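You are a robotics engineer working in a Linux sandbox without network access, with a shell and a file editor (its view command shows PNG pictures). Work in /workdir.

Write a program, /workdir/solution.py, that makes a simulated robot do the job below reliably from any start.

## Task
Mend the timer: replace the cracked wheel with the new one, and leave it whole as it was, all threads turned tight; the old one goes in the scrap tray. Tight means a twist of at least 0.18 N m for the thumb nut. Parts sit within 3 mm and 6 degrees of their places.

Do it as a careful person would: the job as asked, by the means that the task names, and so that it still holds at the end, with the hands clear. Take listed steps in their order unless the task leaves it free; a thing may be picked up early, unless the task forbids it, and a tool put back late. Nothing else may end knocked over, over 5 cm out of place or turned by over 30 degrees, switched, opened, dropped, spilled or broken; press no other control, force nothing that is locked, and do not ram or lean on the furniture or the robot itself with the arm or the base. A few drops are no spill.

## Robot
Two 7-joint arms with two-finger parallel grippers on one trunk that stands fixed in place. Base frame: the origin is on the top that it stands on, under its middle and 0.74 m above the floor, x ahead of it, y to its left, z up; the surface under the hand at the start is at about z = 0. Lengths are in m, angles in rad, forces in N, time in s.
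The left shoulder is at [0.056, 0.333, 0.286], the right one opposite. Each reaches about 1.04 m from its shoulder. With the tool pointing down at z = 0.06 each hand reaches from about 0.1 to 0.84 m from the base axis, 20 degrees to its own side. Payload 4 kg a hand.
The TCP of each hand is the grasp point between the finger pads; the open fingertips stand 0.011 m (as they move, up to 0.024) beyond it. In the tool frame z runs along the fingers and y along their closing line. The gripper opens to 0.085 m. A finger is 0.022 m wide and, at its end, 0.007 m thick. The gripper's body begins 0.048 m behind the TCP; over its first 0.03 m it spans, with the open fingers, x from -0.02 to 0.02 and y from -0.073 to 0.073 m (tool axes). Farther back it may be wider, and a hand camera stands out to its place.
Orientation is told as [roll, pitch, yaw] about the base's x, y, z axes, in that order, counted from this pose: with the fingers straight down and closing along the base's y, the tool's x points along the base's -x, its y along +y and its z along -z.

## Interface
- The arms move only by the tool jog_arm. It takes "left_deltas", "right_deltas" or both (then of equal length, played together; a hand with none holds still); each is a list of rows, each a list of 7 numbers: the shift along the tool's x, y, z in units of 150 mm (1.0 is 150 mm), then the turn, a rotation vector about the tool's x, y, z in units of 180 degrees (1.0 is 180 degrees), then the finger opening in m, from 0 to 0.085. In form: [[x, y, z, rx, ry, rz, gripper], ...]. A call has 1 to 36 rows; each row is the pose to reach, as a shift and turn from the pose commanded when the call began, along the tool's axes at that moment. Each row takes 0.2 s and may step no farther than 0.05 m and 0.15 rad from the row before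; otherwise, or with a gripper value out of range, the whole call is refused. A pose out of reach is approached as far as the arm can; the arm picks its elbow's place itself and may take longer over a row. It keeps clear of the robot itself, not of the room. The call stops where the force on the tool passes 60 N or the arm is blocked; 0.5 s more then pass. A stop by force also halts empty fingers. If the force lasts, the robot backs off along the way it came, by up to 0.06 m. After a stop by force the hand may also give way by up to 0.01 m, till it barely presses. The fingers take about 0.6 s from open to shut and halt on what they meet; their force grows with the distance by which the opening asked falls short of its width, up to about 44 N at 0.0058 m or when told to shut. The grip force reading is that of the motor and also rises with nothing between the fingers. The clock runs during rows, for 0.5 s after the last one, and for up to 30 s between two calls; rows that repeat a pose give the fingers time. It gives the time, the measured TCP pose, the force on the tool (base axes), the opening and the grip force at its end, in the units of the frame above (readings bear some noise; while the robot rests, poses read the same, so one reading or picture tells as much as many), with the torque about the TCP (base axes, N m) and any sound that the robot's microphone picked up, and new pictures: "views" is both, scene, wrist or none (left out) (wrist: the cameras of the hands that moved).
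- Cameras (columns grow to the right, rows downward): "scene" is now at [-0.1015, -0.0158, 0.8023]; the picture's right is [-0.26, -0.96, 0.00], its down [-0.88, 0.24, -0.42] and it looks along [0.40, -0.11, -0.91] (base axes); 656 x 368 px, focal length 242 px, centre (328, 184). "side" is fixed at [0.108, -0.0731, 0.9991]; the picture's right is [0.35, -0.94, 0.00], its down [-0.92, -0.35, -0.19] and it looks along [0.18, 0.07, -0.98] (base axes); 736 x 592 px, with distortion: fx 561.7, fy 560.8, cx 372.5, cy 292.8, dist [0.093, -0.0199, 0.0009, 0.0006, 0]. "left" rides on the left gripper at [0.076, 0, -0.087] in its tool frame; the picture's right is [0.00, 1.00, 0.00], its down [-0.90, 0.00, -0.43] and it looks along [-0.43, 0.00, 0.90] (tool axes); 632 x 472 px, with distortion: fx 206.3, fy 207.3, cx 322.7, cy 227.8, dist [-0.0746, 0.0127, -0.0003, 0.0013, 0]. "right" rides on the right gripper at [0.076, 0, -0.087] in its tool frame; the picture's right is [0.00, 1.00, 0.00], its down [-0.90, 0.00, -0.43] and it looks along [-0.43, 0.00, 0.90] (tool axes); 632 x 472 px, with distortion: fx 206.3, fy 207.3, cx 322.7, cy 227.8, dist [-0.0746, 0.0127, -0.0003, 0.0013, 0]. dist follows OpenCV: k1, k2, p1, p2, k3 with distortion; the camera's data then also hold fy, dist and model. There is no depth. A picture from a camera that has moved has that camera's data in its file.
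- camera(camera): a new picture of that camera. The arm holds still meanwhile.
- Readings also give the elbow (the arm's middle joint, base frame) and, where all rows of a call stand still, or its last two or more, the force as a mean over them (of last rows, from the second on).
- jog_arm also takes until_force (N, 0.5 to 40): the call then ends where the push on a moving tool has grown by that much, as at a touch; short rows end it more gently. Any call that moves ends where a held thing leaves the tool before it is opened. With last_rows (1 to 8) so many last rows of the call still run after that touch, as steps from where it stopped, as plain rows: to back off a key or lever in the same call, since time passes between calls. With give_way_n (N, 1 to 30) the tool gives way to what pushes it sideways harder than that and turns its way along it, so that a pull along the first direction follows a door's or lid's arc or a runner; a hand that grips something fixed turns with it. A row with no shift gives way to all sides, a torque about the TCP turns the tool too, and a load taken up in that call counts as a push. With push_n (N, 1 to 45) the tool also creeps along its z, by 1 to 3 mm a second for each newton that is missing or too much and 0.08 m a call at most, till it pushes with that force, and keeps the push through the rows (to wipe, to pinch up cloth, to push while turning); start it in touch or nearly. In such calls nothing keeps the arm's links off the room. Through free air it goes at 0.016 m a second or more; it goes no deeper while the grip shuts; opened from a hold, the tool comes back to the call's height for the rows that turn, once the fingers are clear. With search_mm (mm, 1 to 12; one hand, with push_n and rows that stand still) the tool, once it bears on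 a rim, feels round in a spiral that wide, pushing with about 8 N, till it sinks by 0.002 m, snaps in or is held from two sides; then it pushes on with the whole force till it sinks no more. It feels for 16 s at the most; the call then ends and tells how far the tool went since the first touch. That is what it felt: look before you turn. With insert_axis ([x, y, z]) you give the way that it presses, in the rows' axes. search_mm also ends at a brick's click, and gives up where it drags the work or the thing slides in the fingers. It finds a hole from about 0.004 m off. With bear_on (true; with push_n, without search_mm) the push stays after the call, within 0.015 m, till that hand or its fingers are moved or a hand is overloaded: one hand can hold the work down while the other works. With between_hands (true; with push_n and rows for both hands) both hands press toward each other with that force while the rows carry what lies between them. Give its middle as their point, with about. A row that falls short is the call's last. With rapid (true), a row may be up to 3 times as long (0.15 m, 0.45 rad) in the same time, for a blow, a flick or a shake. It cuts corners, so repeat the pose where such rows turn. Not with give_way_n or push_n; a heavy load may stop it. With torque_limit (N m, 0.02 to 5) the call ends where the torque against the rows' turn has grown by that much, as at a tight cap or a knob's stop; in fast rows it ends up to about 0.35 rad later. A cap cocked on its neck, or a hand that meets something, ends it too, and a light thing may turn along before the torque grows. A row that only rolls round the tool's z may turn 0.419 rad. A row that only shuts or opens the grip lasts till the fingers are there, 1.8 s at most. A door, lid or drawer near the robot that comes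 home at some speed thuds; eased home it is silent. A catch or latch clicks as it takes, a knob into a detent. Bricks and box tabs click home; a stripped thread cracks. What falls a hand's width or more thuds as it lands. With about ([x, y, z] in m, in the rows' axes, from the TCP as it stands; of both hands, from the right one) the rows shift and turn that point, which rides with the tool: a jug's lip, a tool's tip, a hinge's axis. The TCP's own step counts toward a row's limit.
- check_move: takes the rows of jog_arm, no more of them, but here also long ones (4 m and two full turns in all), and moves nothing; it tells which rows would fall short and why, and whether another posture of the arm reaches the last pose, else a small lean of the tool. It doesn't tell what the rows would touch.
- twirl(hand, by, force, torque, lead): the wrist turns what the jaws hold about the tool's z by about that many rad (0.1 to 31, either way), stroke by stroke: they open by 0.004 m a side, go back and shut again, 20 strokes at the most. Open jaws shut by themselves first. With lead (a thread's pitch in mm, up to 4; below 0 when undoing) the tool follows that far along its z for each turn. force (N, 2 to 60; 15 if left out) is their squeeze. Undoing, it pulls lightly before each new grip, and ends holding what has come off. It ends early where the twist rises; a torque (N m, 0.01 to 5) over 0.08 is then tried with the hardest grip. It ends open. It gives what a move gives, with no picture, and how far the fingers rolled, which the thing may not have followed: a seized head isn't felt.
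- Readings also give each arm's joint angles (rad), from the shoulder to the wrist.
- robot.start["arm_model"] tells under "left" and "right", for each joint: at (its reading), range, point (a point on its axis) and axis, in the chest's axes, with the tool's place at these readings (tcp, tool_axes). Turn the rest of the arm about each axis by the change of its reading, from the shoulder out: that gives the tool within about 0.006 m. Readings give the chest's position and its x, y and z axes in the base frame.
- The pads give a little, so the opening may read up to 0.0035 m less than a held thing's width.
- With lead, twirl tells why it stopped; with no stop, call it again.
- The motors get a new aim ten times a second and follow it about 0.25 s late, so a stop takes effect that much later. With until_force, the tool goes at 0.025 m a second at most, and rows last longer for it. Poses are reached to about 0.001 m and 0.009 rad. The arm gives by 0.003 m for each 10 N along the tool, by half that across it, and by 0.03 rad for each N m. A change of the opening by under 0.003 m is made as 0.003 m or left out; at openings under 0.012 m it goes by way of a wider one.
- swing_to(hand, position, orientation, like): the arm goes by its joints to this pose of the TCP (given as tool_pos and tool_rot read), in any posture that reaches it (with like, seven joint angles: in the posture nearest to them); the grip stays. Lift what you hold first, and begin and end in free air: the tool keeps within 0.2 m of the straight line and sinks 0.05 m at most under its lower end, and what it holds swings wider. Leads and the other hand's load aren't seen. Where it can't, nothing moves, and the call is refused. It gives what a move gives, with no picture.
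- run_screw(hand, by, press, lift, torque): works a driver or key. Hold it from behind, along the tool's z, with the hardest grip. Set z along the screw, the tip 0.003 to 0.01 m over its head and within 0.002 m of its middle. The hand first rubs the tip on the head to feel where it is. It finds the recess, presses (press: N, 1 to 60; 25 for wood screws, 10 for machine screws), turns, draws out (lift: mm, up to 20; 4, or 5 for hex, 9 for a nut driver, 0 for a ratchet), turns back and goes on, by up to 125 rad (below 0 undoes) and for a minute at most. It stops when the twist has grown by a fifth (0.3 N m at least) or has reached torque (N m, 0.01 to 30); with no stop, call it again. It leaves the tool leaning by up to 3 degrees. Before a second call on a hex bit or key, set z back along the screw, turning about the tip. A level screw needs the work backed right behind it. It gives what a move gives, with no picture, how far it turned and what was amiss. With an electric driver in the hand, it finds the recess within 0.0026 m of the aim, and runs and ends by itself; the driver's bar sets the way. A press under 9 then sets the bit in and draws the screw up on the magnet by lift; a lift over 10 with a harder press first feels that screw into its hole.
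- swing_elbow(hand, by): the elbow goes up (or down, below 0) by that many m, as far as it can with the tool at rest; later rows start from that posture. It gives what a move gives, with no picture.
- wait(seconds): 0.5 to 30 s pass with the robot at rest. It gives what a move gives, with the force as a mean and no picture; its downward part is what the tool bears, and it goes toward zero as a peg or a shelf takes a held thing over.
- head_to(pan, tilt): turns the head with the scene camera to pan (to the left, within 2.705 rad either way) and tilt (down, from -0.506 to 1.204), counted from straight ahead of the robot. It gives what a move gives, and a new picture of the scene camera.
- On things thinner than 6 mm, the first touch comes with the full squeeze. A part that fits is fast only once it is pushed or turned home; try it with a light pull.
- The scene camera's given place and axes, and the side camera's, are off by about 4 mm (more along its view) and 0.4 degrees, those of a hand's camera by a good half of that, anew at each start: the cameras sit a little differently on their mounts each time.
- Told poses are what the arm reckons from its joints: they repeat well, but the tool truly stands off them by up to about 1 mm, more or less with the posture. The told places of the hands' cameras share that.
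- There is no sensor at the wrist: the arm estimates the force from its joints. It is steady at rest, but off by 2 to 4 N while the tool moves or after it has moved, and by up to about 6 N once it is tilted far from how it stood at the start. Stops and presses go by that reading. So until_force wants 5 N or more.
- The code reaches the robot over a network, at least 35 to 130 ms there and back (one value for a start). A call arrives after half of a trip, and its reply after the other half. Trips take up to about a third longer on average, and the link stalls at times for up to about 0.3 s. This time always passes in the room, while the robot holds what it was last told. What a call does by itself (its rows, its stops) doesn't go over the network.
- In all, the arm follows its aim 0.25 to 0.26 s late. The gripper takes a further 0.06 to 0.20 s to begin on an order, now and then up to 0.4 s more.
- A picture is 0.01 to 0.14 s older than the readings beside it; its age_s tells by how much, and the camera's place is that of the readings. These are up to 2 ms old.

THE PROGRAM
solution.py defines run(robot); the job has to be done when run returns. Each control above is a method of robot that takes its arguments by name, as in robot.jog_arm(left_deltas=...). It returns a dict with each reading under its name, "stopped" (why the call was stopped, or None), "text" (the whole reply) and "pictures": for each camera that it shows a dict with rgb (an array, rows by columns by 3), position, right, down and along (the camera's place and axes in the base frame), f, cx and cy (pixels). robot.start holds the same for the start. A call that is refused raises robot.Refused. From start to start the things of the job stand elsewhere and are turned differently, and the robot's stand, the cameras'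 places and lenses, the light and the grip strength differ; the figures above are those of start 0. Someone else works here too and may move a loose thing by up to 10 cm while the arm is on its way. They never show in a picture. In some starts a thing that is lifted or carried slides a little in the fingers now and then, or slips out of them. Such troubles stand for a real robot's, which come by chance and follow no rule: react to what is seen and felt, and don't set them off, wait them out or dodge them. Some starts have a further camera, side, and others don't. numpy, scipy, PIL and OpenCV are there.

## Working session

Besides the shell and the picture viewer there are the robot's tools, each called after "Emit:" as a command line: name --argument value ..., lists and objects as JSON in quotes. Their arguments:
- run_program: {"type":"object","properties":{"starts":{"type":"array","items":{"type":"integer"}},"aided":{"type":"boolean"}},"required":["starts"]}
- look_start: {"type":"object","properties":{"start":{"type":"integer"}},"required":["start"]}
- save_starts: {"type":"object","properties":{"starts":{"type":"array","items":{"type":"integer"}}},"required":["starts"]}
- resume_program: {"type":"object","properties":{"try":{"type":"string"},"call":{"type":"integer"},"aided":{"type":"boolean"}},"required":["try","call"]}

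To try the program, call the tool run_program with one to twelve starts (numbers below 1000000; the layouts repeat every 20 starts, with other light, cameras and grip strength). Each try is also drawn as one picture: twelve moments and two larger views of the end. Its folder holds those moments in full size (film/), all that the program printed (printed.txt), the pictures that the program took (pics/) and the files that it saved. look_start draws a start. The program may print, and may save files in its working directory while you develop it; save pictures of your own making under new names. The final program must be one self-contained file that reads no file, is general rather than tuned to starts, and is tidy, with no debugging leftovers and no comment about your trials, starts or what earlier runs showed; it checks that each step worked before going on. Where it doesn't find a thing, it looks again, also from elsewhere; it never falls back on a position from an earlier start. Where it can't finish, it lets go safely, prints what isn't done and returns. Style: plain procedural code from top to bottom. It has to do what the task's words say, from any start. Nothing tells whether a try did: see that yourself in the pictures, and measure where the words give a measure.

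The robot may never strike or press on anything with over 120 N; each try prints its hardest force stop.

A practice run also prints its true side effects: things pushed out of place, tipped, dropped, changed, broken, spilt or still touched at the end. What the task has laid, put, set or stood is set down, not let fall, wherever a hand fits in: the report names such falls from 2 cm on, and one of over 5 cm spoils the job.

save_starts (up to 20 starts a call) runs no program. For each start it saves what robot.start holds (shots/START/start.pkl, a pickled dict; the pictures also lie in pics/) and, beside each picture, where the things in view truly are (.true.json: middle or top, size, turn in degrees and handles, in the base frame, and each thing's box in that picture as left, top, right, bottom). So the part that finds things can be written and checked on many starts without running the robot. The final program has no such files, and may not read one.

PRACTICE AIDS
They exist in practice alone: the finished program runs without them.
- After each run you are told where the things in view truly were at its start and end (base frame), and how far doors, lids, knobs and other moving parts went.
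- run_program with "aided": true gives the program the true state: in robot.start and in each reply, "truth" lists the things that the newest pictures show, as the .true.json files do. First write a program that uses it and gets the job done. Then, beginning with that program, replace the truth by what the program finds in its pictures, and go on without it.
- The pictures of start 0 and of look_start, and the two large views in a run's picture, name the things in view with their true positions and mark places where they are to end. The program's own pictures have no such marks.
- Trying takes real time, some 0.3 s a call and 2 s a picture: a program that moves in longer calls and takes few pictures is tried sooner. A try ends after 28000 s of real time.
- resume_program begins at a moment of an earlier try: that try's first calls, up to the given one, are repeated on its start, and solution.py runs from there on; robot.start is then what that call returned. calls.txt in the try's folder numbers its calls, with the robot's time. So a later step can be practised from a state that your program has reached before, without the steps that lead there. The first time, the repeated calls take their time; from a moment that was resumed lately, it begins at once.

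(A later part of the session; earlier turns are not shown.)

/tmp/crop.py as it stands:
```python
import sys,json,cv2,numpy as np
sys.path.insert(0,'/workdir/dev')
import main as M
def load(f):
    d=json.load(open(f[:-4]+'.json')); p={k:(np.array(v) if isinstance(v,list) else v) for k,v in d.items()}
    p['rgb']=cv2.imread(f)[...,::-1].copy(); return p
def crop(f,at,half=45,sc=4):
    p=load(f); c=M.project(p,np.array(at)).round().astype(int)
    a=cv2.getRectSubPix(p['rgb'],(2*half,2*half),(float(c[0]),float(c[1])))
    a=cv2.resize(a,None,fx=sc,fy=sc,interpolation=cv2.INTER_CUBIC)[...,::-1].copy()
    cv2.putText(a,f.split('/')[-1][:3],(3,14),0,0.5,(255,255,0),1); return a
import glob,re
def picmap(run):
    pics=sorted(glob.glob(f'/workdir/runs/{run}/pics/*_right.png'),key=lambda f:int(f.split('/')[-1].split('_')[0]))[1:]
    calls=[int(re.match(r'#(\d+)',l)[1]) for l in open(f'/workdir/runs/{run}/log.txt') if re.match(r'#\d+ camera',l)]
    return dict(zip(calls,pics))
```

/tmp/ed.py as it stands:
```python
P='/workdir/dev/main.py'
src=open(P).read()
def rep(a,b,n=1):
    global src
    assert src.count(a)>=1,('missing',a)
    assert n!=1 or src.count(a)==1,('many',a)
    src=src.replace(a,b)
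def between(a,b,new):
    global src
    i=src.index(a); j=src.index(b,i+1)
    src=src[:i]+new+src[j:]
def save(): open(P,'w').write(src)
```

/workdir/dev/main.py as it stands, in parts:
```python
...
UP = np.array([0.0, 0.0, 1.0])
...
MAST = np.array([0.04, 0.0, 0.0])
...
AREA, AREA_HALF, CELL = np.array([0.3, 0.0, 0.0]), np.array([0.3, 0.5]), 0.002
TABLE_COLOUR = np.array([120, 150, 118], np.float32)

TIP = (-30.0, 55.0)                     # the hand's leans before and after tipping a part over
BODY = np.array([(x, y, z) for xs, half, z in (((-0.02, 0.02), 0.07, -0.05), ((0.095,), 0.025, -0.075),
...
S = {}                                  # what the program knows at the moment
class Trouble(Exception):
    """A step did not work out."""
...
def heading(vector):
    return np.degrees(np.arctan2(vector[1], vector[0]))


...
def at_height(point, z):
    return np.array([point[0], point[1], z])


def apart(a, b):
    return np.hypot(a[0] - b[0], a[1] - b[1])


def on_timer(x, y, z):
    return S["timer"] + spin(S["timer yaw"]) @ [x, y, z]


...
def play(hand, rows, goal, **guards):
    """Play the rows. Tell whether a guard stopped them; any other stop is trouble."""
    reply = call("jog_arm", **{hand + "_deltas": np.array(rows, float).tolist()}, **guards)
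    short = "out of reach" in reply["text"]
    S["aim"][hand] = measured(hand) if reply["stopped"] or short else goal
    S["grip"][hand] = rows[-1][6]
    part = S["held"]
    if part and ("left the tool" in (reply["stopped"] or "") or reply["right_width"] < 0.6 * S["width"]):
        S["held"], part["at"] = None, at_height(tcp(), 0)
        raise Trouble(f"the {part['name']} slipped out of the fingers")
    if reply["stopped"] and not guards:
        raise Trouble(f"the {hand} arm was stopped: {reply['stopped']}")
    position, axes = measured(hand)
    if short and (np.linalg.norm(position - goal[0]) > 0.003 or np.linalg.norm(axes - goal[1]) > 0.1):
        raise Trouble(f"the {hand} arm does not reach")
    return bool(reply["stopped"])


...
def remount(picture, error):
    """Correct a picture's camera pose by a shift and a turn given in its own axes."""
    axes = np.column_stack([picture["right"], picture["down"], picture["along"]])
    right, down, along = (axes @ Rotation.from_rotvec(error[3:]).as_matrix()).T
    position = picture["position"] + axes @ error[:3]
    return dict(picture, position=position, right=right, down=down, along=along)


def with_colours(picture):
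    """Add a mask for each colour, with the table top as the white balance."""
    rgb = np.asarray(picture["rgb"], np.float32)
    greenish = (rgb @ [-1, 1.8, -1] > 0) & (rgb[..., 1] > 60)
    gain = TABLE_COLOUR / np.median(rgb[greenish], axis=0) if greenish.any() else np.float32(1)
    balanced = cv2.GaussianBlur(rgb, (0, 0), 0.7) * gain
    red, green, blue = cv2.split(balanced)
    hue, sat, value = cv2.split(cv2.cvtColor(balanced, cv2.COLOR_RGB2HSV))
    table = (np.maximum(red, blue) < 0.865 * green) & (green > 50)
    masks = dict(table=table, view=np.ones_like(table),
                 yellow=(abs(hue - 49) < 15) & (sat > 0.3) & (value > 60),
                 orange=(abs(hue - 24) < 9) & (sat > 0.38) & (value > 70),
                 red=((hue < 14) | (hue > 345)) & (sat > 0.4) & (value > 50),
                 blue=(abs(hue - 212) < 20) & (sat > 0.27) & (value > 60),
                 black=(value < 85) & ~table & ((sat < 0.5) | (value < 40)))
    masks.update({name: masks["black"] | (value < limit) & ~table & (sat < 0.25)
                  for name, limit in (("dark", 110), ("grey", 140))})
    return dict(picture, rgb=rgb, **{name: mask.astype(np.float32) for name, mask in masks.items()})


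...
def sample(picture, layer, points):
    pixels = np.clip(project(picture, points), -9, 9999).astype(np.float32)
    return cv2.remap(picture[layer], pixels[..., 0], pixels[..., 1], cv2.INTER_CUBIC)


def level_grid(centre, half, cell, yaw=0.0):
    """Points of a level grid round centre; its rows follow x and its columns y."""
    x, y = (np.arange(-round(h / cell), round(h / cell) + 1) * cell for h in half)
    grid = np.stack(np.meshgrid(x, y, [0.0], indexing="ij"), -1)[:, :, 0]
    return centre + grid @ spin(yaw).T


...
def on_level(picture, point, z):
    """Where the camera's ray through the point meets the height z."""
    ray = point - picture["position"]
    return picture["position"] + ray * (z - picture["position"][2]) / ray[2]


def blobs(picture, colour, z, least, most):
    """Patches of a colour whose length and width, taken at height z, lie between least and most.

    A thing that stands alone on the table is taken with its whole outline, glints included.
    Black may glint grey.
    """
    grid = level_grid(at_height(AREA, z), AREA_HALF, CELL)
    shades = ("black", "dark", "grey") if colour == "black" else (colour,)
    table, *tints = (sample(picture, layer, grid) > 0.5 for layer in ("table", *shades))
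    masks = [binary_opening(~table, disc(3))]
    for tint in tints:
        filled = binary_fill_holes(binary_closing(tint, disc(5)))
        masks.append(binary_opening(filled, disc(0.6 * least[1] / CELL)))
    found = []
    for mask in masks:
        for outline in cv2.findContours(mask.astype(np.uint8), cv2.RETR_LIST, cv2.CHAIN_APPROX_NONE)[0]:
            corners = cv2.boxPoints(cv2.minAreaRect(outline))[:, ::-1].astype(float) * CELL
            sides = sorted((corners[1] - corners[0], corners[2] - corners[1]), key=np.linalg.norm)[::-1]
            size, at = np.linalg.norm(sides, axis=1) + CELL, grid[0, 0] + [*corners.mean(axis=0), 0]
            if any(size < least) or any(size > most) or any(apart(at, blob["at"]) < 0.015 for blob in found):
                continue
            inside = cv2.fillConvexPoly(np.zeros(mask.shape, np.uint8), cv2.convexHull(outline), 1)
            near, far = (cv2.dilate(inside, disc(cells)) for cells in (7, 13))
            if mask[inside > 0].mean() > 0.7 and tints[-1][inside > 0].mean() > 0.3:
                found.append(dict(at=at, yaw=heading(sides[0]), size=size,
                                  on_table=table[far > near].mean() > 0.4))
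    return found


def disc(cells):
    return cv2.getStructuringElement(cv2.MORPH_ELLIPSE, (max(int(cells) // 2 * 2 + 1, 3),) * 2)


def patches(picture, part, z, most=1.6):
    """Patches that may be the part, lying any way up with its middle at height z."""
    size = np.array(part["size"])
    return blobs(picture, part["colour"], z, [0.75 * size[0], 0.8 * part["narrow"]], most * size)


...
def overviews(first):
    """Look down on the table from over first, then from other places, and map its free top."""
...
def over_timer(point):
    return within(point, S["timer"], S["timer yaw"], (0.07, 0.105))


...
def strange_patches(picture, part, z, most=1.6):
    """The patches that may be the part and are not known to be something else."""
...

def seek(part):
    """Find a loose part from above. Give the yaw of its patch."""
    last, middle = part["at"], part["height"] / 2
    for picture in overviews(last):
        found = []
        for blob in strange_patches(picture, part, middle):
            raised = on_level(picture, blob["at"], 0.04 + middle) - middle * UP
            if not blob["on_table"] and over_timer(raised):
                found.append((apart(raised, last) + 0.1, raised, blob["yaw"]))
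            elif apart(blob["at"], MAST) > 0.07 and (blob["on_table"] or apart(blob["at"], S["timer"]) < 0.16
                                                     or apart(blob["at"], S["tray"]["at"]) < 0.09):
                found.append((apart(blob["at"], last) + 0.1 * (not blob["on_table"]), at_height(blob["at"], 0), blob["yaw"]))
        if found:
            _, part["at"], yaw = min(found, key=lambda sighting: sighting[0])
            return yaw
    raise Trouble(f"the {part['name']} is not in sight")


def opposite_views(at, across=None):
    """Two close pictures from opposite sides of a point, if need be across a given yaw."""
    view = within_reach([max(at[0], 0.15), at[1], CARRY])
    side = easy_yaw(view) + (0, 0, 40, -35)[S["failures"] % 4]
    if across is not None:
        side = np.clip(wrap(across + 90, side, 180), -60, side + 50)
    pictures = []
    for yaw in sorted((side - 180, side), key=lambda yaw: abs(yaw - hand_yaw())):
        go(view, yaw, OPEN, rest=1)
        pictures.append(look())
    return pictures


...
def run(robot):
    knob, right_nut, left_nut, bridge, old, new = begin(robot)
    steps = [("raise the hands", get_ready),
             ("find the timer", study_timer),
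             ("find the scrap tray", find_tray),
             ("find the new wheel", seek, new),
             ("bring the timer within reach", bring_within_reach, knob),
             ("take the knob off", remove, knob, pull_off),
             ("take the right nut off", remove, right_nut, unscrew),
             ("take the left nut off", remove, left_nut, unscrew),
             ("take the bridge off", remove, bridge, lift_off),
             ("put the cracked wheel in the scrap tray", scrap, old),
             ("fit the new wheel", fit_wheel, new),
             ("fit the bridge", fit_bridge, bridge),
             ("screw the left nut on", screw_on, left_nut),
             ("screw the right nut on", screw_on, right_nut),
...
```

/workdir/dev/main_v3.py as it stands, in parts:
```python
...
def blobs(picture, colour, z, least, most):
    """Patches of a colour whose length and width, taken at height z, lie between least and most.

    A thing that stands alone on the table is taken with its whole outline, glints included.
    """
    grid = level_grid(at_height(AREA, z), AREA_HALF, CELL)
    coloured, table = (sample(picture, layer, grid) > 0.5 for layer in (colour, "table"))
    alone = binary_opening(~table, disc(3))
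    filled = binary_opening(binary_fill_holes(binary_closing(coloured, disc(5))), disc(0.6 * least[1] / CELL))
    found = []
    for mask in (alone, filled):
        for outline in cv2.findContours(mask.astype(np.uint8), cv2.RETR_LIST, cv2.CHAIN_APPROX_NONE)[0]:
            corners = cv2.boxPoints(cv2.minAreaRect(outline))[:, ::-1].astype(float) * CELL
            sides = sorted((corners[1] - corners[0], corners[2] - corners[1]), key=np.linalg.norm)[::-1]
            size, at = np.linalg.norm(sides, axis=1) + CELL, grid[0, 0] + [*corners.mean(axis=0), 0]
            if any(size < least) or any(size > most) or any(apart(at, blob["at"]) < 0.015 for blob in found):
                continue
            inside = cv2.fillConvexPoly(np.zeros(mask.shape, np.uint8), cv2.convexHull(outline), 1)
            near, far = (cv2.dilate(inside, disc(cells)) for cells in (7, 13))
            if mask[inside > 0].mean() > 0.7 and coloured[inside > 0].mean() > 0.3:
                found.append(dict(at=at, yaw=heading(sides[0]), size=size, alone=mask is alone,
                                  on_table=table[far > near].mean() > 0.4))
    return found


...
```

View /workdir/v/a.png

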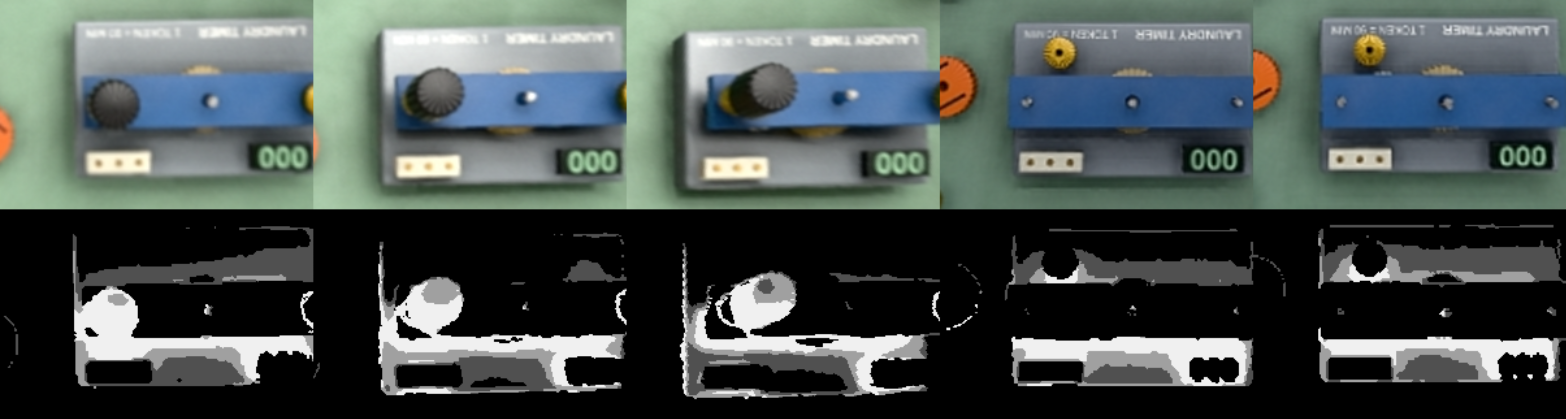

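```bash
cd /workdir; cat > /tmp/a.py <<'E'
exec(open('/tmp/crop.py').read())
import os
rows=[]
for run in [r for r in sorted(os.listdir('runs')) if r[:3] in ('015','018')][::2]:
    m=picmap(run); L=open(f'runs/{run}/log.txt').read()
    v=np.array(re.search(r'calibrated \d+ \[(.*)\]',L)[1].split(),float)/1000
    ks=sorted(m); col=[]
    for k in (ks[0],ks[1],ks[5]):
        p=load(m[k]); rgb=p['rgb'].astype(np.float32)
        gr=(rgb@[-1,1.8,-1]>0)&(rgb[...,1]>60); bal=cv2.GaussianBlur(rgb,(0,0),0.7)*(M.TABLE_COLOUR/np.median(rgb[gr],axis=0))
        p=M.with_colours(p); p['t']=((bal[...,2]-bal[...,0])/(bal.max(2)+15)).astype(np.float32); p['v']=bal.max(2)
        g=M.level_grid(M.at_height(v,0.05),(0.07,0.06),0.001)
        t=M.sample(p,'t',g); val=M.sample(p,'v',g)
        col.append(np.hstack([np.clip(M.sample(p,'rgb',g),0,255).astype(np.uint8)[...,::-1],cv2.applyColorMap(np.clip(128+t*600,0,255).astype(np.uint8),cv2.COLORMAP_JET)]))
        kn=M.level_grid(M.at_height(v,0.076),(0.011,0.011),0.001); ch=M.level_grid(M.at_height(v,0.026)+[0.045,0,0],(0.012,0.03),0.001)
        if k==ks[0]: print(run,'knob',np.percentile(M.sample(p,'t',kn),[5,50,95]).round(2),'chassis',np.percentile(M.sample(p,'t',ch),[5,50,95]).round(2))
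    rows.append(np.vstack(col))
cv2.imwrite('v/a.png',np.vstack([np.hstack(rows[:5]),np.hstack(rows[5:10])]))
E
python /tmp/a.py
```

```text
015_start10 knob [-0.19 -0.1  -0.  ] chassis [0.02 0.06 0.07]
015_start13 knob [-0.07 -0.04  0.09] chassis [0.02 0.03 0.05]
015_start15 knob [-0.06 -0.05  0.04] chassis [-0.01  0.01  0.02]
015_start18 knob [-0.21 -0.12 -0.03] chassis [0.01 0.03 0.04]
015_start4 knob [-0.14 -0.08 -0.04] chassis [0.02 0.03 0.04]
015_start7 knob [-0.06 -0.05  0.27] chassis [-0.02  0.04  0.05]
018_start0 knob [-0.08 -0.05  0.2 ] chassis [0.02 0.03 0.04]
018_start12 knob [-0.08 -0.05  0.17] chassis [0.01 0.03 0.04]
018_start14 knob [-0.29 -0.19 -0.1 ] chassis [0.02 0.04 0.05]
018_start16 knob [-0.08 -0.06  0.07] chassis [0.   0.02 0.04]
018_start2 knob [-0.15 -0.08  0.27] chassis [0.03 0.04 0.05]
```

View /workdir/v/a.png

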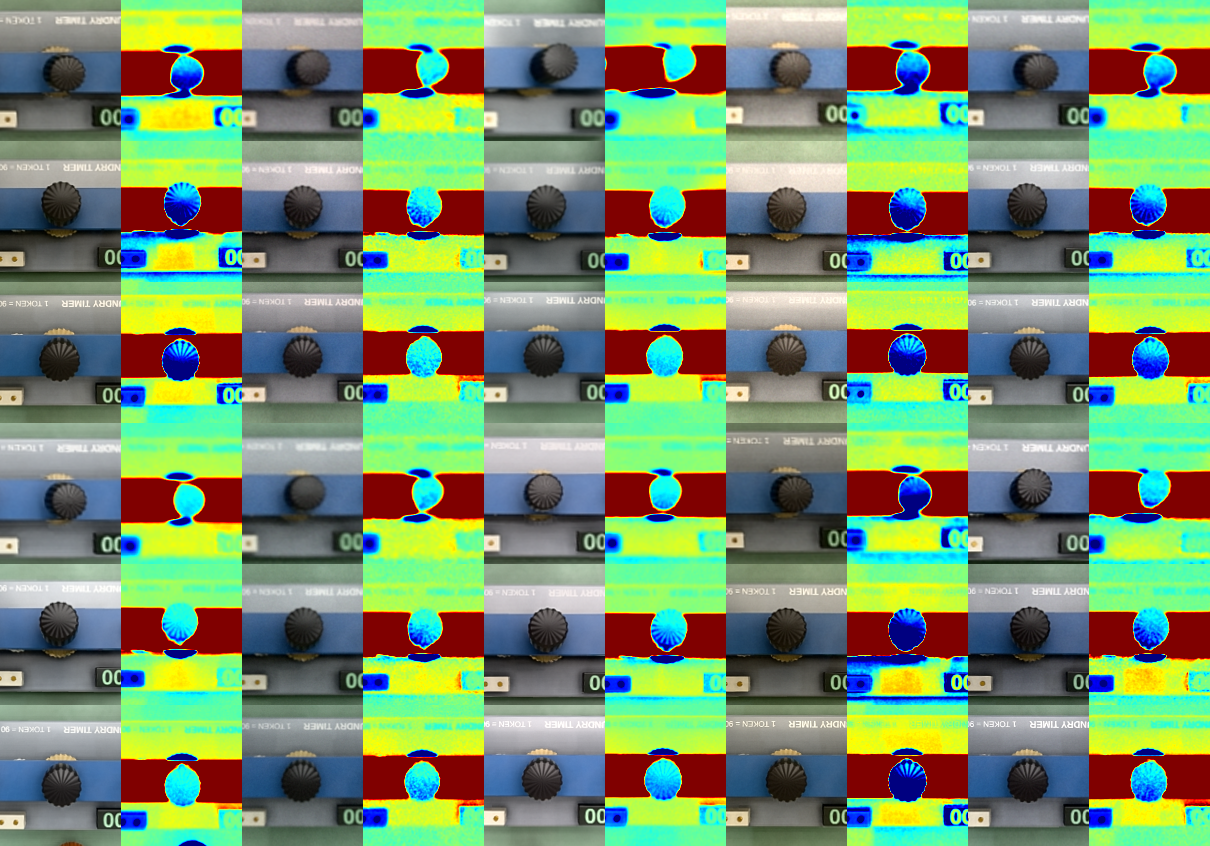

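```bash
cd /workdir; cat > /tmp/e.py <<'E'
exec(open('/tmp/ed.py').read())
between('''                 black=(value < 85)''','    return dict(picture, rgb=rgb','''                 black=~table & (value < 140) & ((sat < 0.3) | (value < 50)) & (red - blue > 0.02 * value))
''')
between('def blobs(picture','    found = []','''def blobs(picture, colour, z, least, most):
    """Patches of a colour whose length and width, taken at height z, lie between least and most.

    A thing that stands alone on the table is taken with its whole outline, glints included.
    """
    grid = level_grid(at_height(AREA, z), AREA_HALF, CELL)
    coloured, table = (sample(picture, layer, grid) > 0.5 for layer in (colour, "table"))
    alone = binary_opening(~table, disc(3))
    plain = binary_opening(coloured, disc(0.8 * least[1] / CELL))
    filled = binary_opening(binary_fill_holes(binary_closing(coloured, disc(5))), disc(0.6 * least[1] / CELL))
''')
rep('for mask in masks:','for mask in (alone, filled, plain):')
rep('tints[-1][inside > 0]','coloured[inside > 0]')
save()
E
python /tmp/e.py; cat > /tmp/a.py <<'E'
exec(open('/tmp/crop.py').read())
M.note=lambda *a:None
import os,collections,time
from multiprocessing import Pool
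def job(run):
    m=picmap(run); L=open(f'runs/{run}/log.txt').read().split('\n'); out=[]; C=collections.Counter()
    v=np.array(re.search(r'calibrated \d+ \[(.*)\]','\n'.join(L))[1].split(),float)/1000
    M.S.update({'timer':M.at_height(v,0),'timer yaw':0.0,'parts':[]}); step=''; cams=[]
    for l in L:
        if '=====' in l: step=l.strip()[6:]
        g=re.match(r'\s+timer \[(.*)\]',l)
        if g: M.S['timer']=np.array(g[1].split(),float)
        g=re.match(r'\s+LIES knob .* \[(.*)\]',l)
        if g:
            at=np.array(g[1].split(),float)
            for c in cams[-3:]:
                p=M.with_colours(M.remount(load(m[c]),v[3:]))
                ok=any(M.apart(b['at'],at)<0.015 for b in M.patches(p,M.KNOB,0.0105,2.0)); C['table',ok]+=1
                if not ok: out.append(('MISS',run,c,at))
        g=re.match(r'#(\d+) camera',l)
        if g:
            cams.append(int(g[1])); p=load(m[int(g[1])])
            p=M.with_colours(M.remount(p,v[3:]))
            if step.startswith('find') and 'timer' in step and len(cams)<=6:
                ok=any(M.apart(b['at'],M.S['timer'])<0.015 for b in M.patches(p,M.KNOB,0.06,2.0)); C['timer',ok]+=1
                if not ok: out.append(('MISS on timer',run,g[1]))
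            if p['position'][2]<0.35 or not ('knob' in step or 'nut' in step): continue
            for b in M.strange_patches(p,M.KNOB,0.0105):
                r=M.on_level(p,b['at'],0.05)
                if not b['on_table'] and M.apart(b['at'],M.S['timer'])<0.16 and not ('take the knob' in step and M.apart(r,M.S['timer'])<0.02): out.append((run[4:]+'#'+g[1],step[:14],(r-M.S['timer'])[:2].round(2).tolist(),(b['size']*1e3).round().tolist()))
    return out,C
runs=[r for r in sorted(os.listdir('runs')) if r[:3] in ('015','016','018')]
with Pool(8) as P: res=P.map(job,runs)
for o,_ in res:
    for x in o[:4]: print(*x)
print(sum((c for _,c in res),collections.Counter()))
E
time python /tmp/a.py | head -60
```

```text
MISS on timer 015_start11 7
MISS on timer 015_start11 10
MISS on timer 015_start11 12
MISS on timer 015_start11 14
start17#62 take the right [0.03, 0.05] [52.0, 18.0]
start18#140 take the left  [0.03, -0.05] [26.0, 20.0]
start18#153 take the left  [0.03, 0.06] [48.0, 20.0]
start18#331 screw the righ [0.04, 0.03] [32.0, 19.0]
start19#289 screw the righ [0.03, -0.06] [52.0, 18.0]
start19#344 press the knob [0.03, 0.06] [46.0, 22.0]
start5#102 take the left  [0.03, -0.06] [40.0, 18.0]
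start5#234 screw the left [0.03, -0.05] [54.0, 20.0]
start5#297 screw the righ [0.03, 0.06] [48.0, 20.0]
start5#352 press the knob [0.03, 0.06] [42.0, 18.0]
start12#24 knob off [0.0, 0.0] [52.0, 34.0]
start16#24 knob off [0.01, -0.0] [48.0, 32.0]
start16#294 flip knob [0.04, 0.04] [41.0, 18.0]
start16#396 flip right nut [0.04, 0.03] [33.0, 18.0]
start16#396 flip right nut [0.03, -0.03] [27.0, 17.0]
start2#24 knob off [0.0, -0.0] [33.0, 32.0]
start5#24 knob off [0.0, 0.0] [36.0, 35.0]
MISS on timer 018_start11 7
MISS on timer 018_start11 10
MISS on timer 018_start11 12
MISS on timer 018_start11 14
start14#291 screw the left [0.03, -0.07] [48.0, 20.0]
start14#315 screw the left [0.03, -0.07] [34.0, 18.0]
start14#431 press the knob [0.04, 0.04] [36.0, 21.0]
start14#467 press the knob [0.03, 0.04] [35.0, 17.0]
start15#74 take the knob  [0.0, -0.08] [39.0, 37.0]
start15#76 take the knob  [0.0, -0.07] [35.0, 35.0]
start15#78 take the knob  [-0.0, -0.07] [50.0, 38.0]
start15#82 take the knob  [-0.0, -0.08] [44.0, 36.0]
start16#453 screw the righ [0.04, 0.03] [39.0, 27.0]
start16#514 press the knob [0.04, 0.04] [36.0, 20.0]
start16#592 press the knob [0.04, 0.03] [36.0, 26.0]
start16#616 press the knob [0.04, 0.03] [34.0, 23.0]
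start17#443 screw the left [0.03, -0.07] [54.0, 18.0]
start17#525 screw the righ [0.04, 0.03] [28.0, 20.0]
start5#149 take the left  [0.03, 0.05] [38.0, 18.0]
start5#187 take the left  [0.03, 0.06] [33.0, 18.0]
start5#546 press the knob [0.03, -0.05] [52.0, 18.0]
Counter({('timer', True): 120, ('table', True): 87, ('timer', False): 12})
real	0m33.966s
user	0m56.138s
sys	0m9.423s
```

```bash
cd /workdir; cat > /tmp/a.py <<'E'
exec(open('/tmp/crop.py').read())
import os
seen=set()
for run in [r for r in sorted(os.listdir('runs'))[::-1] if r[:3]>='010' and os.path.exists(f'runs/{r}/log.txt')]:
    L=open(f'runs/{run}/log.txt').read(); g=re.search(r'calibrated \d+ \[(.*)\]',L)
    if run[4:] in seen or not g: continue
    seen.add(run[4:]); m=picmap(run); v=np.array(g[1].split(),float)/1000
    ks=sorted(m); K=[];C=[]
    for k in ks[:8]:
        p=load(m[k]); rgb=p['rgb'].astype(np.float32); p=M.remount(p,v[3:])
        gr=(rgb@[-1,1.8,-1]>0)&(rgb[...,1]>60); bal=cv2.GaussianBlur(rgb,(0,0),0.7)*(M.TABLE_COLOUR/np.median(rgb[gr],axis=0))
        p['t']=((bal[...,0]-bal[...,2])/(bal.max(2)+15)).astype(np.float32)
        K.append(np.median(M.sample(p,'t',M.level_grid(M.at_height(v,0.076),(0.011,0.011),0.001))))
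        C.append(np.median(M.sample(p,'t',M.level_grid(M.at_height(v,0.026)+[-0.04,0,0],(0.005,0.06),0.001))))
    print(run[4:],'knob %.3f %.3f'%(min(K),max(K)),'chassis %.3f %.3f last %.3f'%(min(C),max(C),C[5]))
E
python /tmp/a.py
```

```text
start5 knob 0.112 0.249 chassis -0.038 -0.011 last -0.038
start2 knob 0.080 0.126 chassis -0.037 -0.013 last -0.029
start17 knob 0.233 0.342 chassis -0.047 -0.006 last -0.047
start16 knob 0.055 0.098 chassis -0.038 0.011 last -0.030
start15 knob 0.043 0.065 chassis -0.035 0.004 last -0.024
start14 knob 0.176 0.285 chassis -0.055 -0.030 last -0.051
start13 knob 0.044 0.057 chassis -0.030 -0.003 last -0.024
start12 knob 0.050 0.081 chassis -0.026 -0.002 last -0.019
start11 knob -0.073 0.001 chassis -0.034 0.002 last -0.024
start0 knob 0.049 0.073 chassis -0.031 -0.005 last -0.031
start8 knob 0.148 0.248 chassis -0.051 -0.023 last -0.044
start7 knob 0.047 0.057 chassis -0.034 -0.005 last -0.031
start4 knob 0.080 0.127 chassis -0.030 -0.006 last -0.029
start19 knob 0.180 0.264 chassis -0.045 -0.002 last -0.045
start18 knob 0.112 0.194 chassis -0.035 -0.011 last -0.028
start10 knob 0.121 0.206 chassis -0.051 -0.027 last -0.050
start9 knob 0.074 0.114 chassis -0.040 -0.011 last -0.037
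start6 knob 0.105 0.178 chassis -0.044 0.020 last -0.038
```

```bash
cd /workdir; cat > /tmp/e.py <<'E'
exec(open('/tmp/ed.py').read())
between('''                 black=~table''','    return dict(picture, rgb=rgb','''                 black=(value < 85) & ~table & ((sat < 0.5) | (value < 40)))
    masks.update({name: masks["black"] | (value < limit) & ~table & (sat < 0.25) for name, limit in GLINTS})
''')
rep('''TABLE_COLOUR = np.array([120, 150, 118], np.float32)
''','''TABLE_COLOUR = np.array([120, 150, 118], np.float32)
GLINTS = (("dark", 105), ("grey", 140))         # how bright black gets where it mirrors the light
''')
between('def blobs(picture','    found = []','''def blobs(picture, colour, z, least, most):
    """Patches of a colour whose length and width, taken at height z, lie between least and most.

    A thing that stands alone on the table is taken with its whole outline, glints included.
    A black one is also told from the shadows that it touches by its breadth.
    """
    grid = level_grid(at_height(AREA, z), AREA_HALF, CELL)
    coloured, table = (sample(picture, layer, grid) > 0.5 for layer in (colour, "table"))
    filled = binary_fill_holes(binary_closing(coloured, disc(5)))
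    masks = [binary_opening(~table, disc(3)), binary_opening(filled, disc(0.6 * least[1] / CELL))]
    for shade in ("black", *dict(GLINTS)) if colour == "black" else ():
        coloured = sample(picture, shade, grid) > 0.5
        masks.append(binary_opening(coloured, disc(1.1 * least[0] / CELL)))
''')
rep('for mask in (alone, filled, plain):','for mask in masks:')
rep('''            if not blob["on_table"] and over_timer(raised):
                found.append((apart(raised, last) + 0.1, raised, blob["yaw"]))
''','''            if not blob["on_table"] and over_timer(raised):
                if part["colour"] != "black" or blob["size"][1] > 0.029:
                    found.append((apart(raised, last) + 0.1, raised, blob["yaw"]))
''')
save()
E
python /tmp/e.py; sed -i "s/if not b\['on_table'\] and M.apart/if b['size'][1]>0.029 and not b['on_table'] and M.apart/" /tmp/a.py; cat > /tmp/k.py <<'E'
exec(open('/tmp/crop.py').read())
M.note=lambda *a:None
import os,collections,time
from multiprocessing import Pool
def job(run):
    m=picmap(run); L=open(f'runs/{run}/log.txt').read().split('\n'); out=[]; C=collections.Counter()
    v=np.array(re.search(r'calibrated \d+ \[(.*)\]','\n'.join(L))[1].split(),float)/1000
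    M.S.update({'timer':M.at_height(v,0),'timer yaw':0.0,'parts':[]}); step=''; cams=[]
    for l in L:
        if '=====' in l: step=l.strip()[6:]
        g=re.match(r'\s+timer \[(.*)\]',l)
        if g: M.S['timer']=np.array(g[1].split(),float)
        g=re.match(r'\s+LIES knob .* \[(.*)\]',l)
        if g:
            at=np.array(g[1].split(),float)
            for c in cams[-3:]:
                p=M.with_colours(M.remount(load(m[c]),v[3:]))
                ok=any(M.apart(b['at'],at)<0.015 for b in M.patches(p,M.KNOB,0.0105,2.0)); C['table',ok]+=1
                if not ok: out.append(('MISS',run,c,at))
        g=re.match(r'#(\d+) camera',l)
        if g:
            cams.append(int(g[1])); p=load(m[int(g[1])])
            p=M.with_colours(M.remount(p,v[3:]))
            if len(cams)<=6:
                ok=any(M.apart(b['at'],M.S['timer'])<0.015 for b in M.patches(p,M.KNOB,0.06,2.0)); C['timer',ok]+=1
                if not ok: out.append(('MISS on timer',run,g[1]))
                continue
            if p['position'][2]<0.35 or not ('knob' in step or 'nut' in step): continue
            for b in M.strange_patches(p,M.KNOB,0.0105):
                r=M.on_level(p,b['at'],0.05)
                if b['size'][1]>0.029 and not b['on_table'] and M.apart(b['at'],M.S['timer'])<0.16 and not ('knob' in step and M.apart(r,M.S['timer'])<0.02): out.append((run[4:]+'#'+g[1],step[:14],(r-M.S['timer'])[:2].round(2).tolist(),(b['size']*1e3).round().tolist()))
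    return out,C
runs=[r for r in sorted(os.listdir('runs')) if r[:3] in ('015','016','018')]
with Pool(8) as P: res=P.map(job,runs)
for o,_ in res:
    for x in o[:4]: print(*x)
print(sum((c for _,c in res),collections.Counter()))
E
time python /tmp/k.py | head -60
```

```text
start10#234 screw the left [-0.03, 0.06] [34.0, 30.0]
start11#205 take the left  [0.03, 0.03] [30.0, 30.0]
start13#514 press the knob [-0.04, -0.05] [32.0, 30.0]
start13#514 press the knob [-0.04, -0.08] [32.0, 30.0]
start15#250 screw the left [0.04, -0.02] [44.0, 38.0]
start15#250 screw the left [0.04, 0.02] [53.0, 45.0]
start15#308 screw the righ [0.04, 0.02] [37.0, 36.0]
start15#308 screw the righ [0.03, -0.04] [30.0, 30.0]
start7#415 press the knob [-0.04, 0.05] [32.0, 30.0]
start8#367 press the knob [-0.04, 0.07] [42.0, 30.0]
start12#185 flip knob [0.04, -0.02] [44.0, 34.0]
start12#185 flip knob [0.04, 0.03] [47.0, 37.0]
start12#219 flip knob [0.04, 0.02] [48.0, 42.0]
start12#219 flip knob [0.04, -0.03] [38.0, 32.0]
start16#98 nut off [0.04, 0.01] [54.0, 38.0]
start16#98 nut off [0.03, -0.04] [32.0, 30.0]
start16#354 flip knob [0.04, 0.02] [47.0, 40.0]
start16#354 flip knob [0.03, -0.03] [44.0, 32.0]
start2#184 flip knob [-0.03, 0.05] [48.0, 30.0]
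start2#241 flip knob [0.04, -0.03] [32.0, 32.0]
start2#301 flip right nut [0.04, 0.02] [44.0, 38.0]
start2#301 flip right nut [0.04, -0.04] [30.0, 30.0]
start11#139 take the left  [-0.04, 0.05] [50.0, 32.0]
start11#158 take the left  [-0.03, -0.03] [40.0, 30.0]
start11#177 take the left  [-0.03, 0.05] [50.0, 30.0]
start13#164 take the left  [0.04, 0.01] [48.0, 46.0]
start13#203 take the left  [0.04, 0.01] [46.0, 40.0]
start13#203 take the left  [0.03, -0.04] [30.0, 30.0]
start13#203 take the left  [0.03, -0.1] [34.0, 30.0]
start14#271 screw the left [-0.04, -0.03] [38.0, 30.0]
start14#271 screw the left [-0.04, -0.07] [32.0, 30.0]
start15#74 take the knob  [0.01, -0.08] [40.0, 38.0]
start15#76 take the knob  [0.02, -0.07] [48.0, 36.0]
start15#76 take the knob  [-0.04, 0.07] [34.0, 30.0]
start15#78 take the knob  [0.0, -0.07] [38.0, 34.0]
start16#574 press the knob [0.04, 0.02] [44.0, 39.0]
start16#574 press the knob [0.03, -0.04] [36.0, 32.0]
start16#654 press the knob [0.03, -0.03] [34.0, 30.0]
start16#654 press the knob [0.04, 0.02] [46.0, 40.0]
start2#520 screw the righ [-0.03, -0.05] [42.0, 30.0]
start2#520 screw the righ [-0.03, 0.05] [54.0, 30.0]
start2#619 press the knob [0.04, 0.02] [48.0, 38.0]
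start2#619 press the knob [0.04, -0.03] [44.0, 34.0]
start5#102 take the right [0.04, 0.02] [46.0, 38.0]
start5#102 take the right [0.03, -0.04] [34.0, 32.0]
start5#126 take the right [0.04, 0.02] [52.0, 40.0]
start5#126 take the right [0.03, -0.03] [40.0, 34.0]
Counter({('timer', True): 156, ('table', True): 87})
real	0m49.542s
user	1m25.176s
sys	0m10.768s
```

```bash
cd /workdir; cat > /tmp/e.py <<'E'
exec(open('/tmp/ed.py').read())
between('def seek(part):','def opposite_views','''def seek(part):
    """Find a loose part from above. Give the yaw of its patch.

    A patch amid the table top is taken at once. One on or beside the timer or the tray, which
    may be a shadow, is taken when no view shows a better one.
    """
    last, middle, found = part["at"], part["height"] / 2, []
    for picture in overviews(last):
        for blob in strange_patches(picture, part, middle):
            at, raised = at_height(blob["at"], 0), on_level(picture, blob["at"], 0.04 + middle) - middle * UP
            if blob["on_table"] and apart(at, MAST) > 0.07:
                found.append((apart(at, last), at, blob["yaw"]))
            elif apart(at, S["timer"]) < 0.16 or apart(at, S["tray"]["at"]) < 0.09:
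                doubt = 1 + blob["shade"] / 100 + 50 * max(0.9 * part["size"][1] - blob["size"][1], 0)
                found.append((apart(at, last) + doubt, raised if over_timer(raised) else at, blob["yaw"]))
        if any(doubt < 1 for doubt, _, _ in found):
            break
    if not found:
        raise Trouble(f"the {part['name']} is not in sight")
    _, part["at"], yaw = min(found, key=lambda sighting: sighting[0])
    return yaw


''')
rep('''                found.append(dict(at=at, yaw=heading(sides[0]), size=size,
                                  on_table=table[far > near].mean() > 0.4))
''','''                found.append(dict(at=at, yaw=heading(sides[0]), size=size, shade=shades[inside > 0].mean(),
                                  on_table=table[far > near].mean() > 0.4))
''')
between('''    filled = binary_fill_holes(binary_closing(coloured''','    found = []','''    shades = sample(picture, "rgb", grid).max(axis=2)
    filled = binary_fill_holes(binary_closing(coloured, disc(5)))
    masks = [binary_opening(~table, disc(3)), binary_opening(filled, disc(0.6 * least[1] / CELL))]
    if colour == "black":
        dark, grey = (sample(picture, layer, grid) > 0.5 for layer in ("dark", "grey"))
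        masks += [binary_opening(mask, disc(1.1 * least[0] / CELL)) for mask in (coloured, dark)]
        coloured = grey
''')
rep('''GLINTS = (("dark", 105), ("grey", 140))         # how bright black gets where it mirrors the light
''','')
rep('''    masks.update({name: masks["black"] | (value < limit) & ~table & (sat < 0.25) for name, limit in GLINTS})
''','''    for name, limit in (("dark", 105), ("grey", 140)):          # black, where it mirrors the light
        masks[name] = masks["black"] | (value < limit) & ~table & (sat < 0.25)
''')
save()
E
python /tmp/e.py; sed -i "s/(b\['size'\]\*1e3).round().tolist()/(b['size']*1e3).round().tolist(),round(b['shade'])/" /tmp/k.py; time python /tmp/k.py | awk '{print}' | cut -c1-80 | head -50
```

```text
start11#205 take the left  [0.03, 0.03] [30.0, 30.0] 59
MISS on timer 016_start16 7
start15#74 take the knob  [0.01, -0.08] [40.0, 38.0] 62
start15#76 take the knob  [0.02, -0.07] [48.0, 36.0] 65
start15#78 take the knob  [0.0, -0.07] [38.0, 34.0] 64
start15#80 take the knob  [-0.0, -0.06] [36.0, 32.0] 47
Counter({('timer', True): 155, ('table', True): 87, ('timer', False): 1})
real	0m50.747s
user	1m27.965s
sys	0m11.032s
```

```bash
cd /workdir && ls && ls dev runs | head -100 && wc -l dev/main.py && cat dev/build
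```

```text
__pycache__
dev
pics
runs
shots
solution.py
start0
v
dev:
build
cal.pkl
clear.py
ctx
ds.py
e1.py
e10.py
e11.py
e2.py
e3.py
e4.py
e5.py
e6.py
e7.py
e8.py
e9.py
harness.py
kin.py
lg
lib0.py
main.py
main_v1.py
main_v2.py
main_v3.py
mont.py
t_chaos.py
t_flip.py
t_stuck.py

runs:
002_start0
003_start0
004_start8
005_start0
006_start0
007_start0
008_start0
009_start0
010_start0
011_start1
011_start11
011_start12
011_start13
011_start15
011_start16
011_start18
011_start2
011_start3
011_start5
011_start6
011_start7
012_start0
012_start16
012_start5
013_start15
014_start10
014_start12
014_start14
014_start15
014_start16
014_start17
014_start19
014_start4
014_start5
014_start6
014_start8
014_start9
015_start10
015_start11
015_start13
015_start14
015_start15
015_start17
015_start18
015_start19
015_start4
015_start5
015_start7
015_start8
016_start12
016_start16
016_start2
016_start5
017_start5
018_start0
018_start11
018_start12
018_start13
018_start14
018_start15
018_start16
018_start17
018_start2
018_start5
1415 dev/main.py
#!/bin/bash
cd /workdir
if [ "$1" = final ]; then grep -v '#D$' dev/main.py > solution.py; else cat dev/main.py dev/harness.py $1 > solution.py; fi
python -m py_compile solution.py && wc -l solution.py
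```

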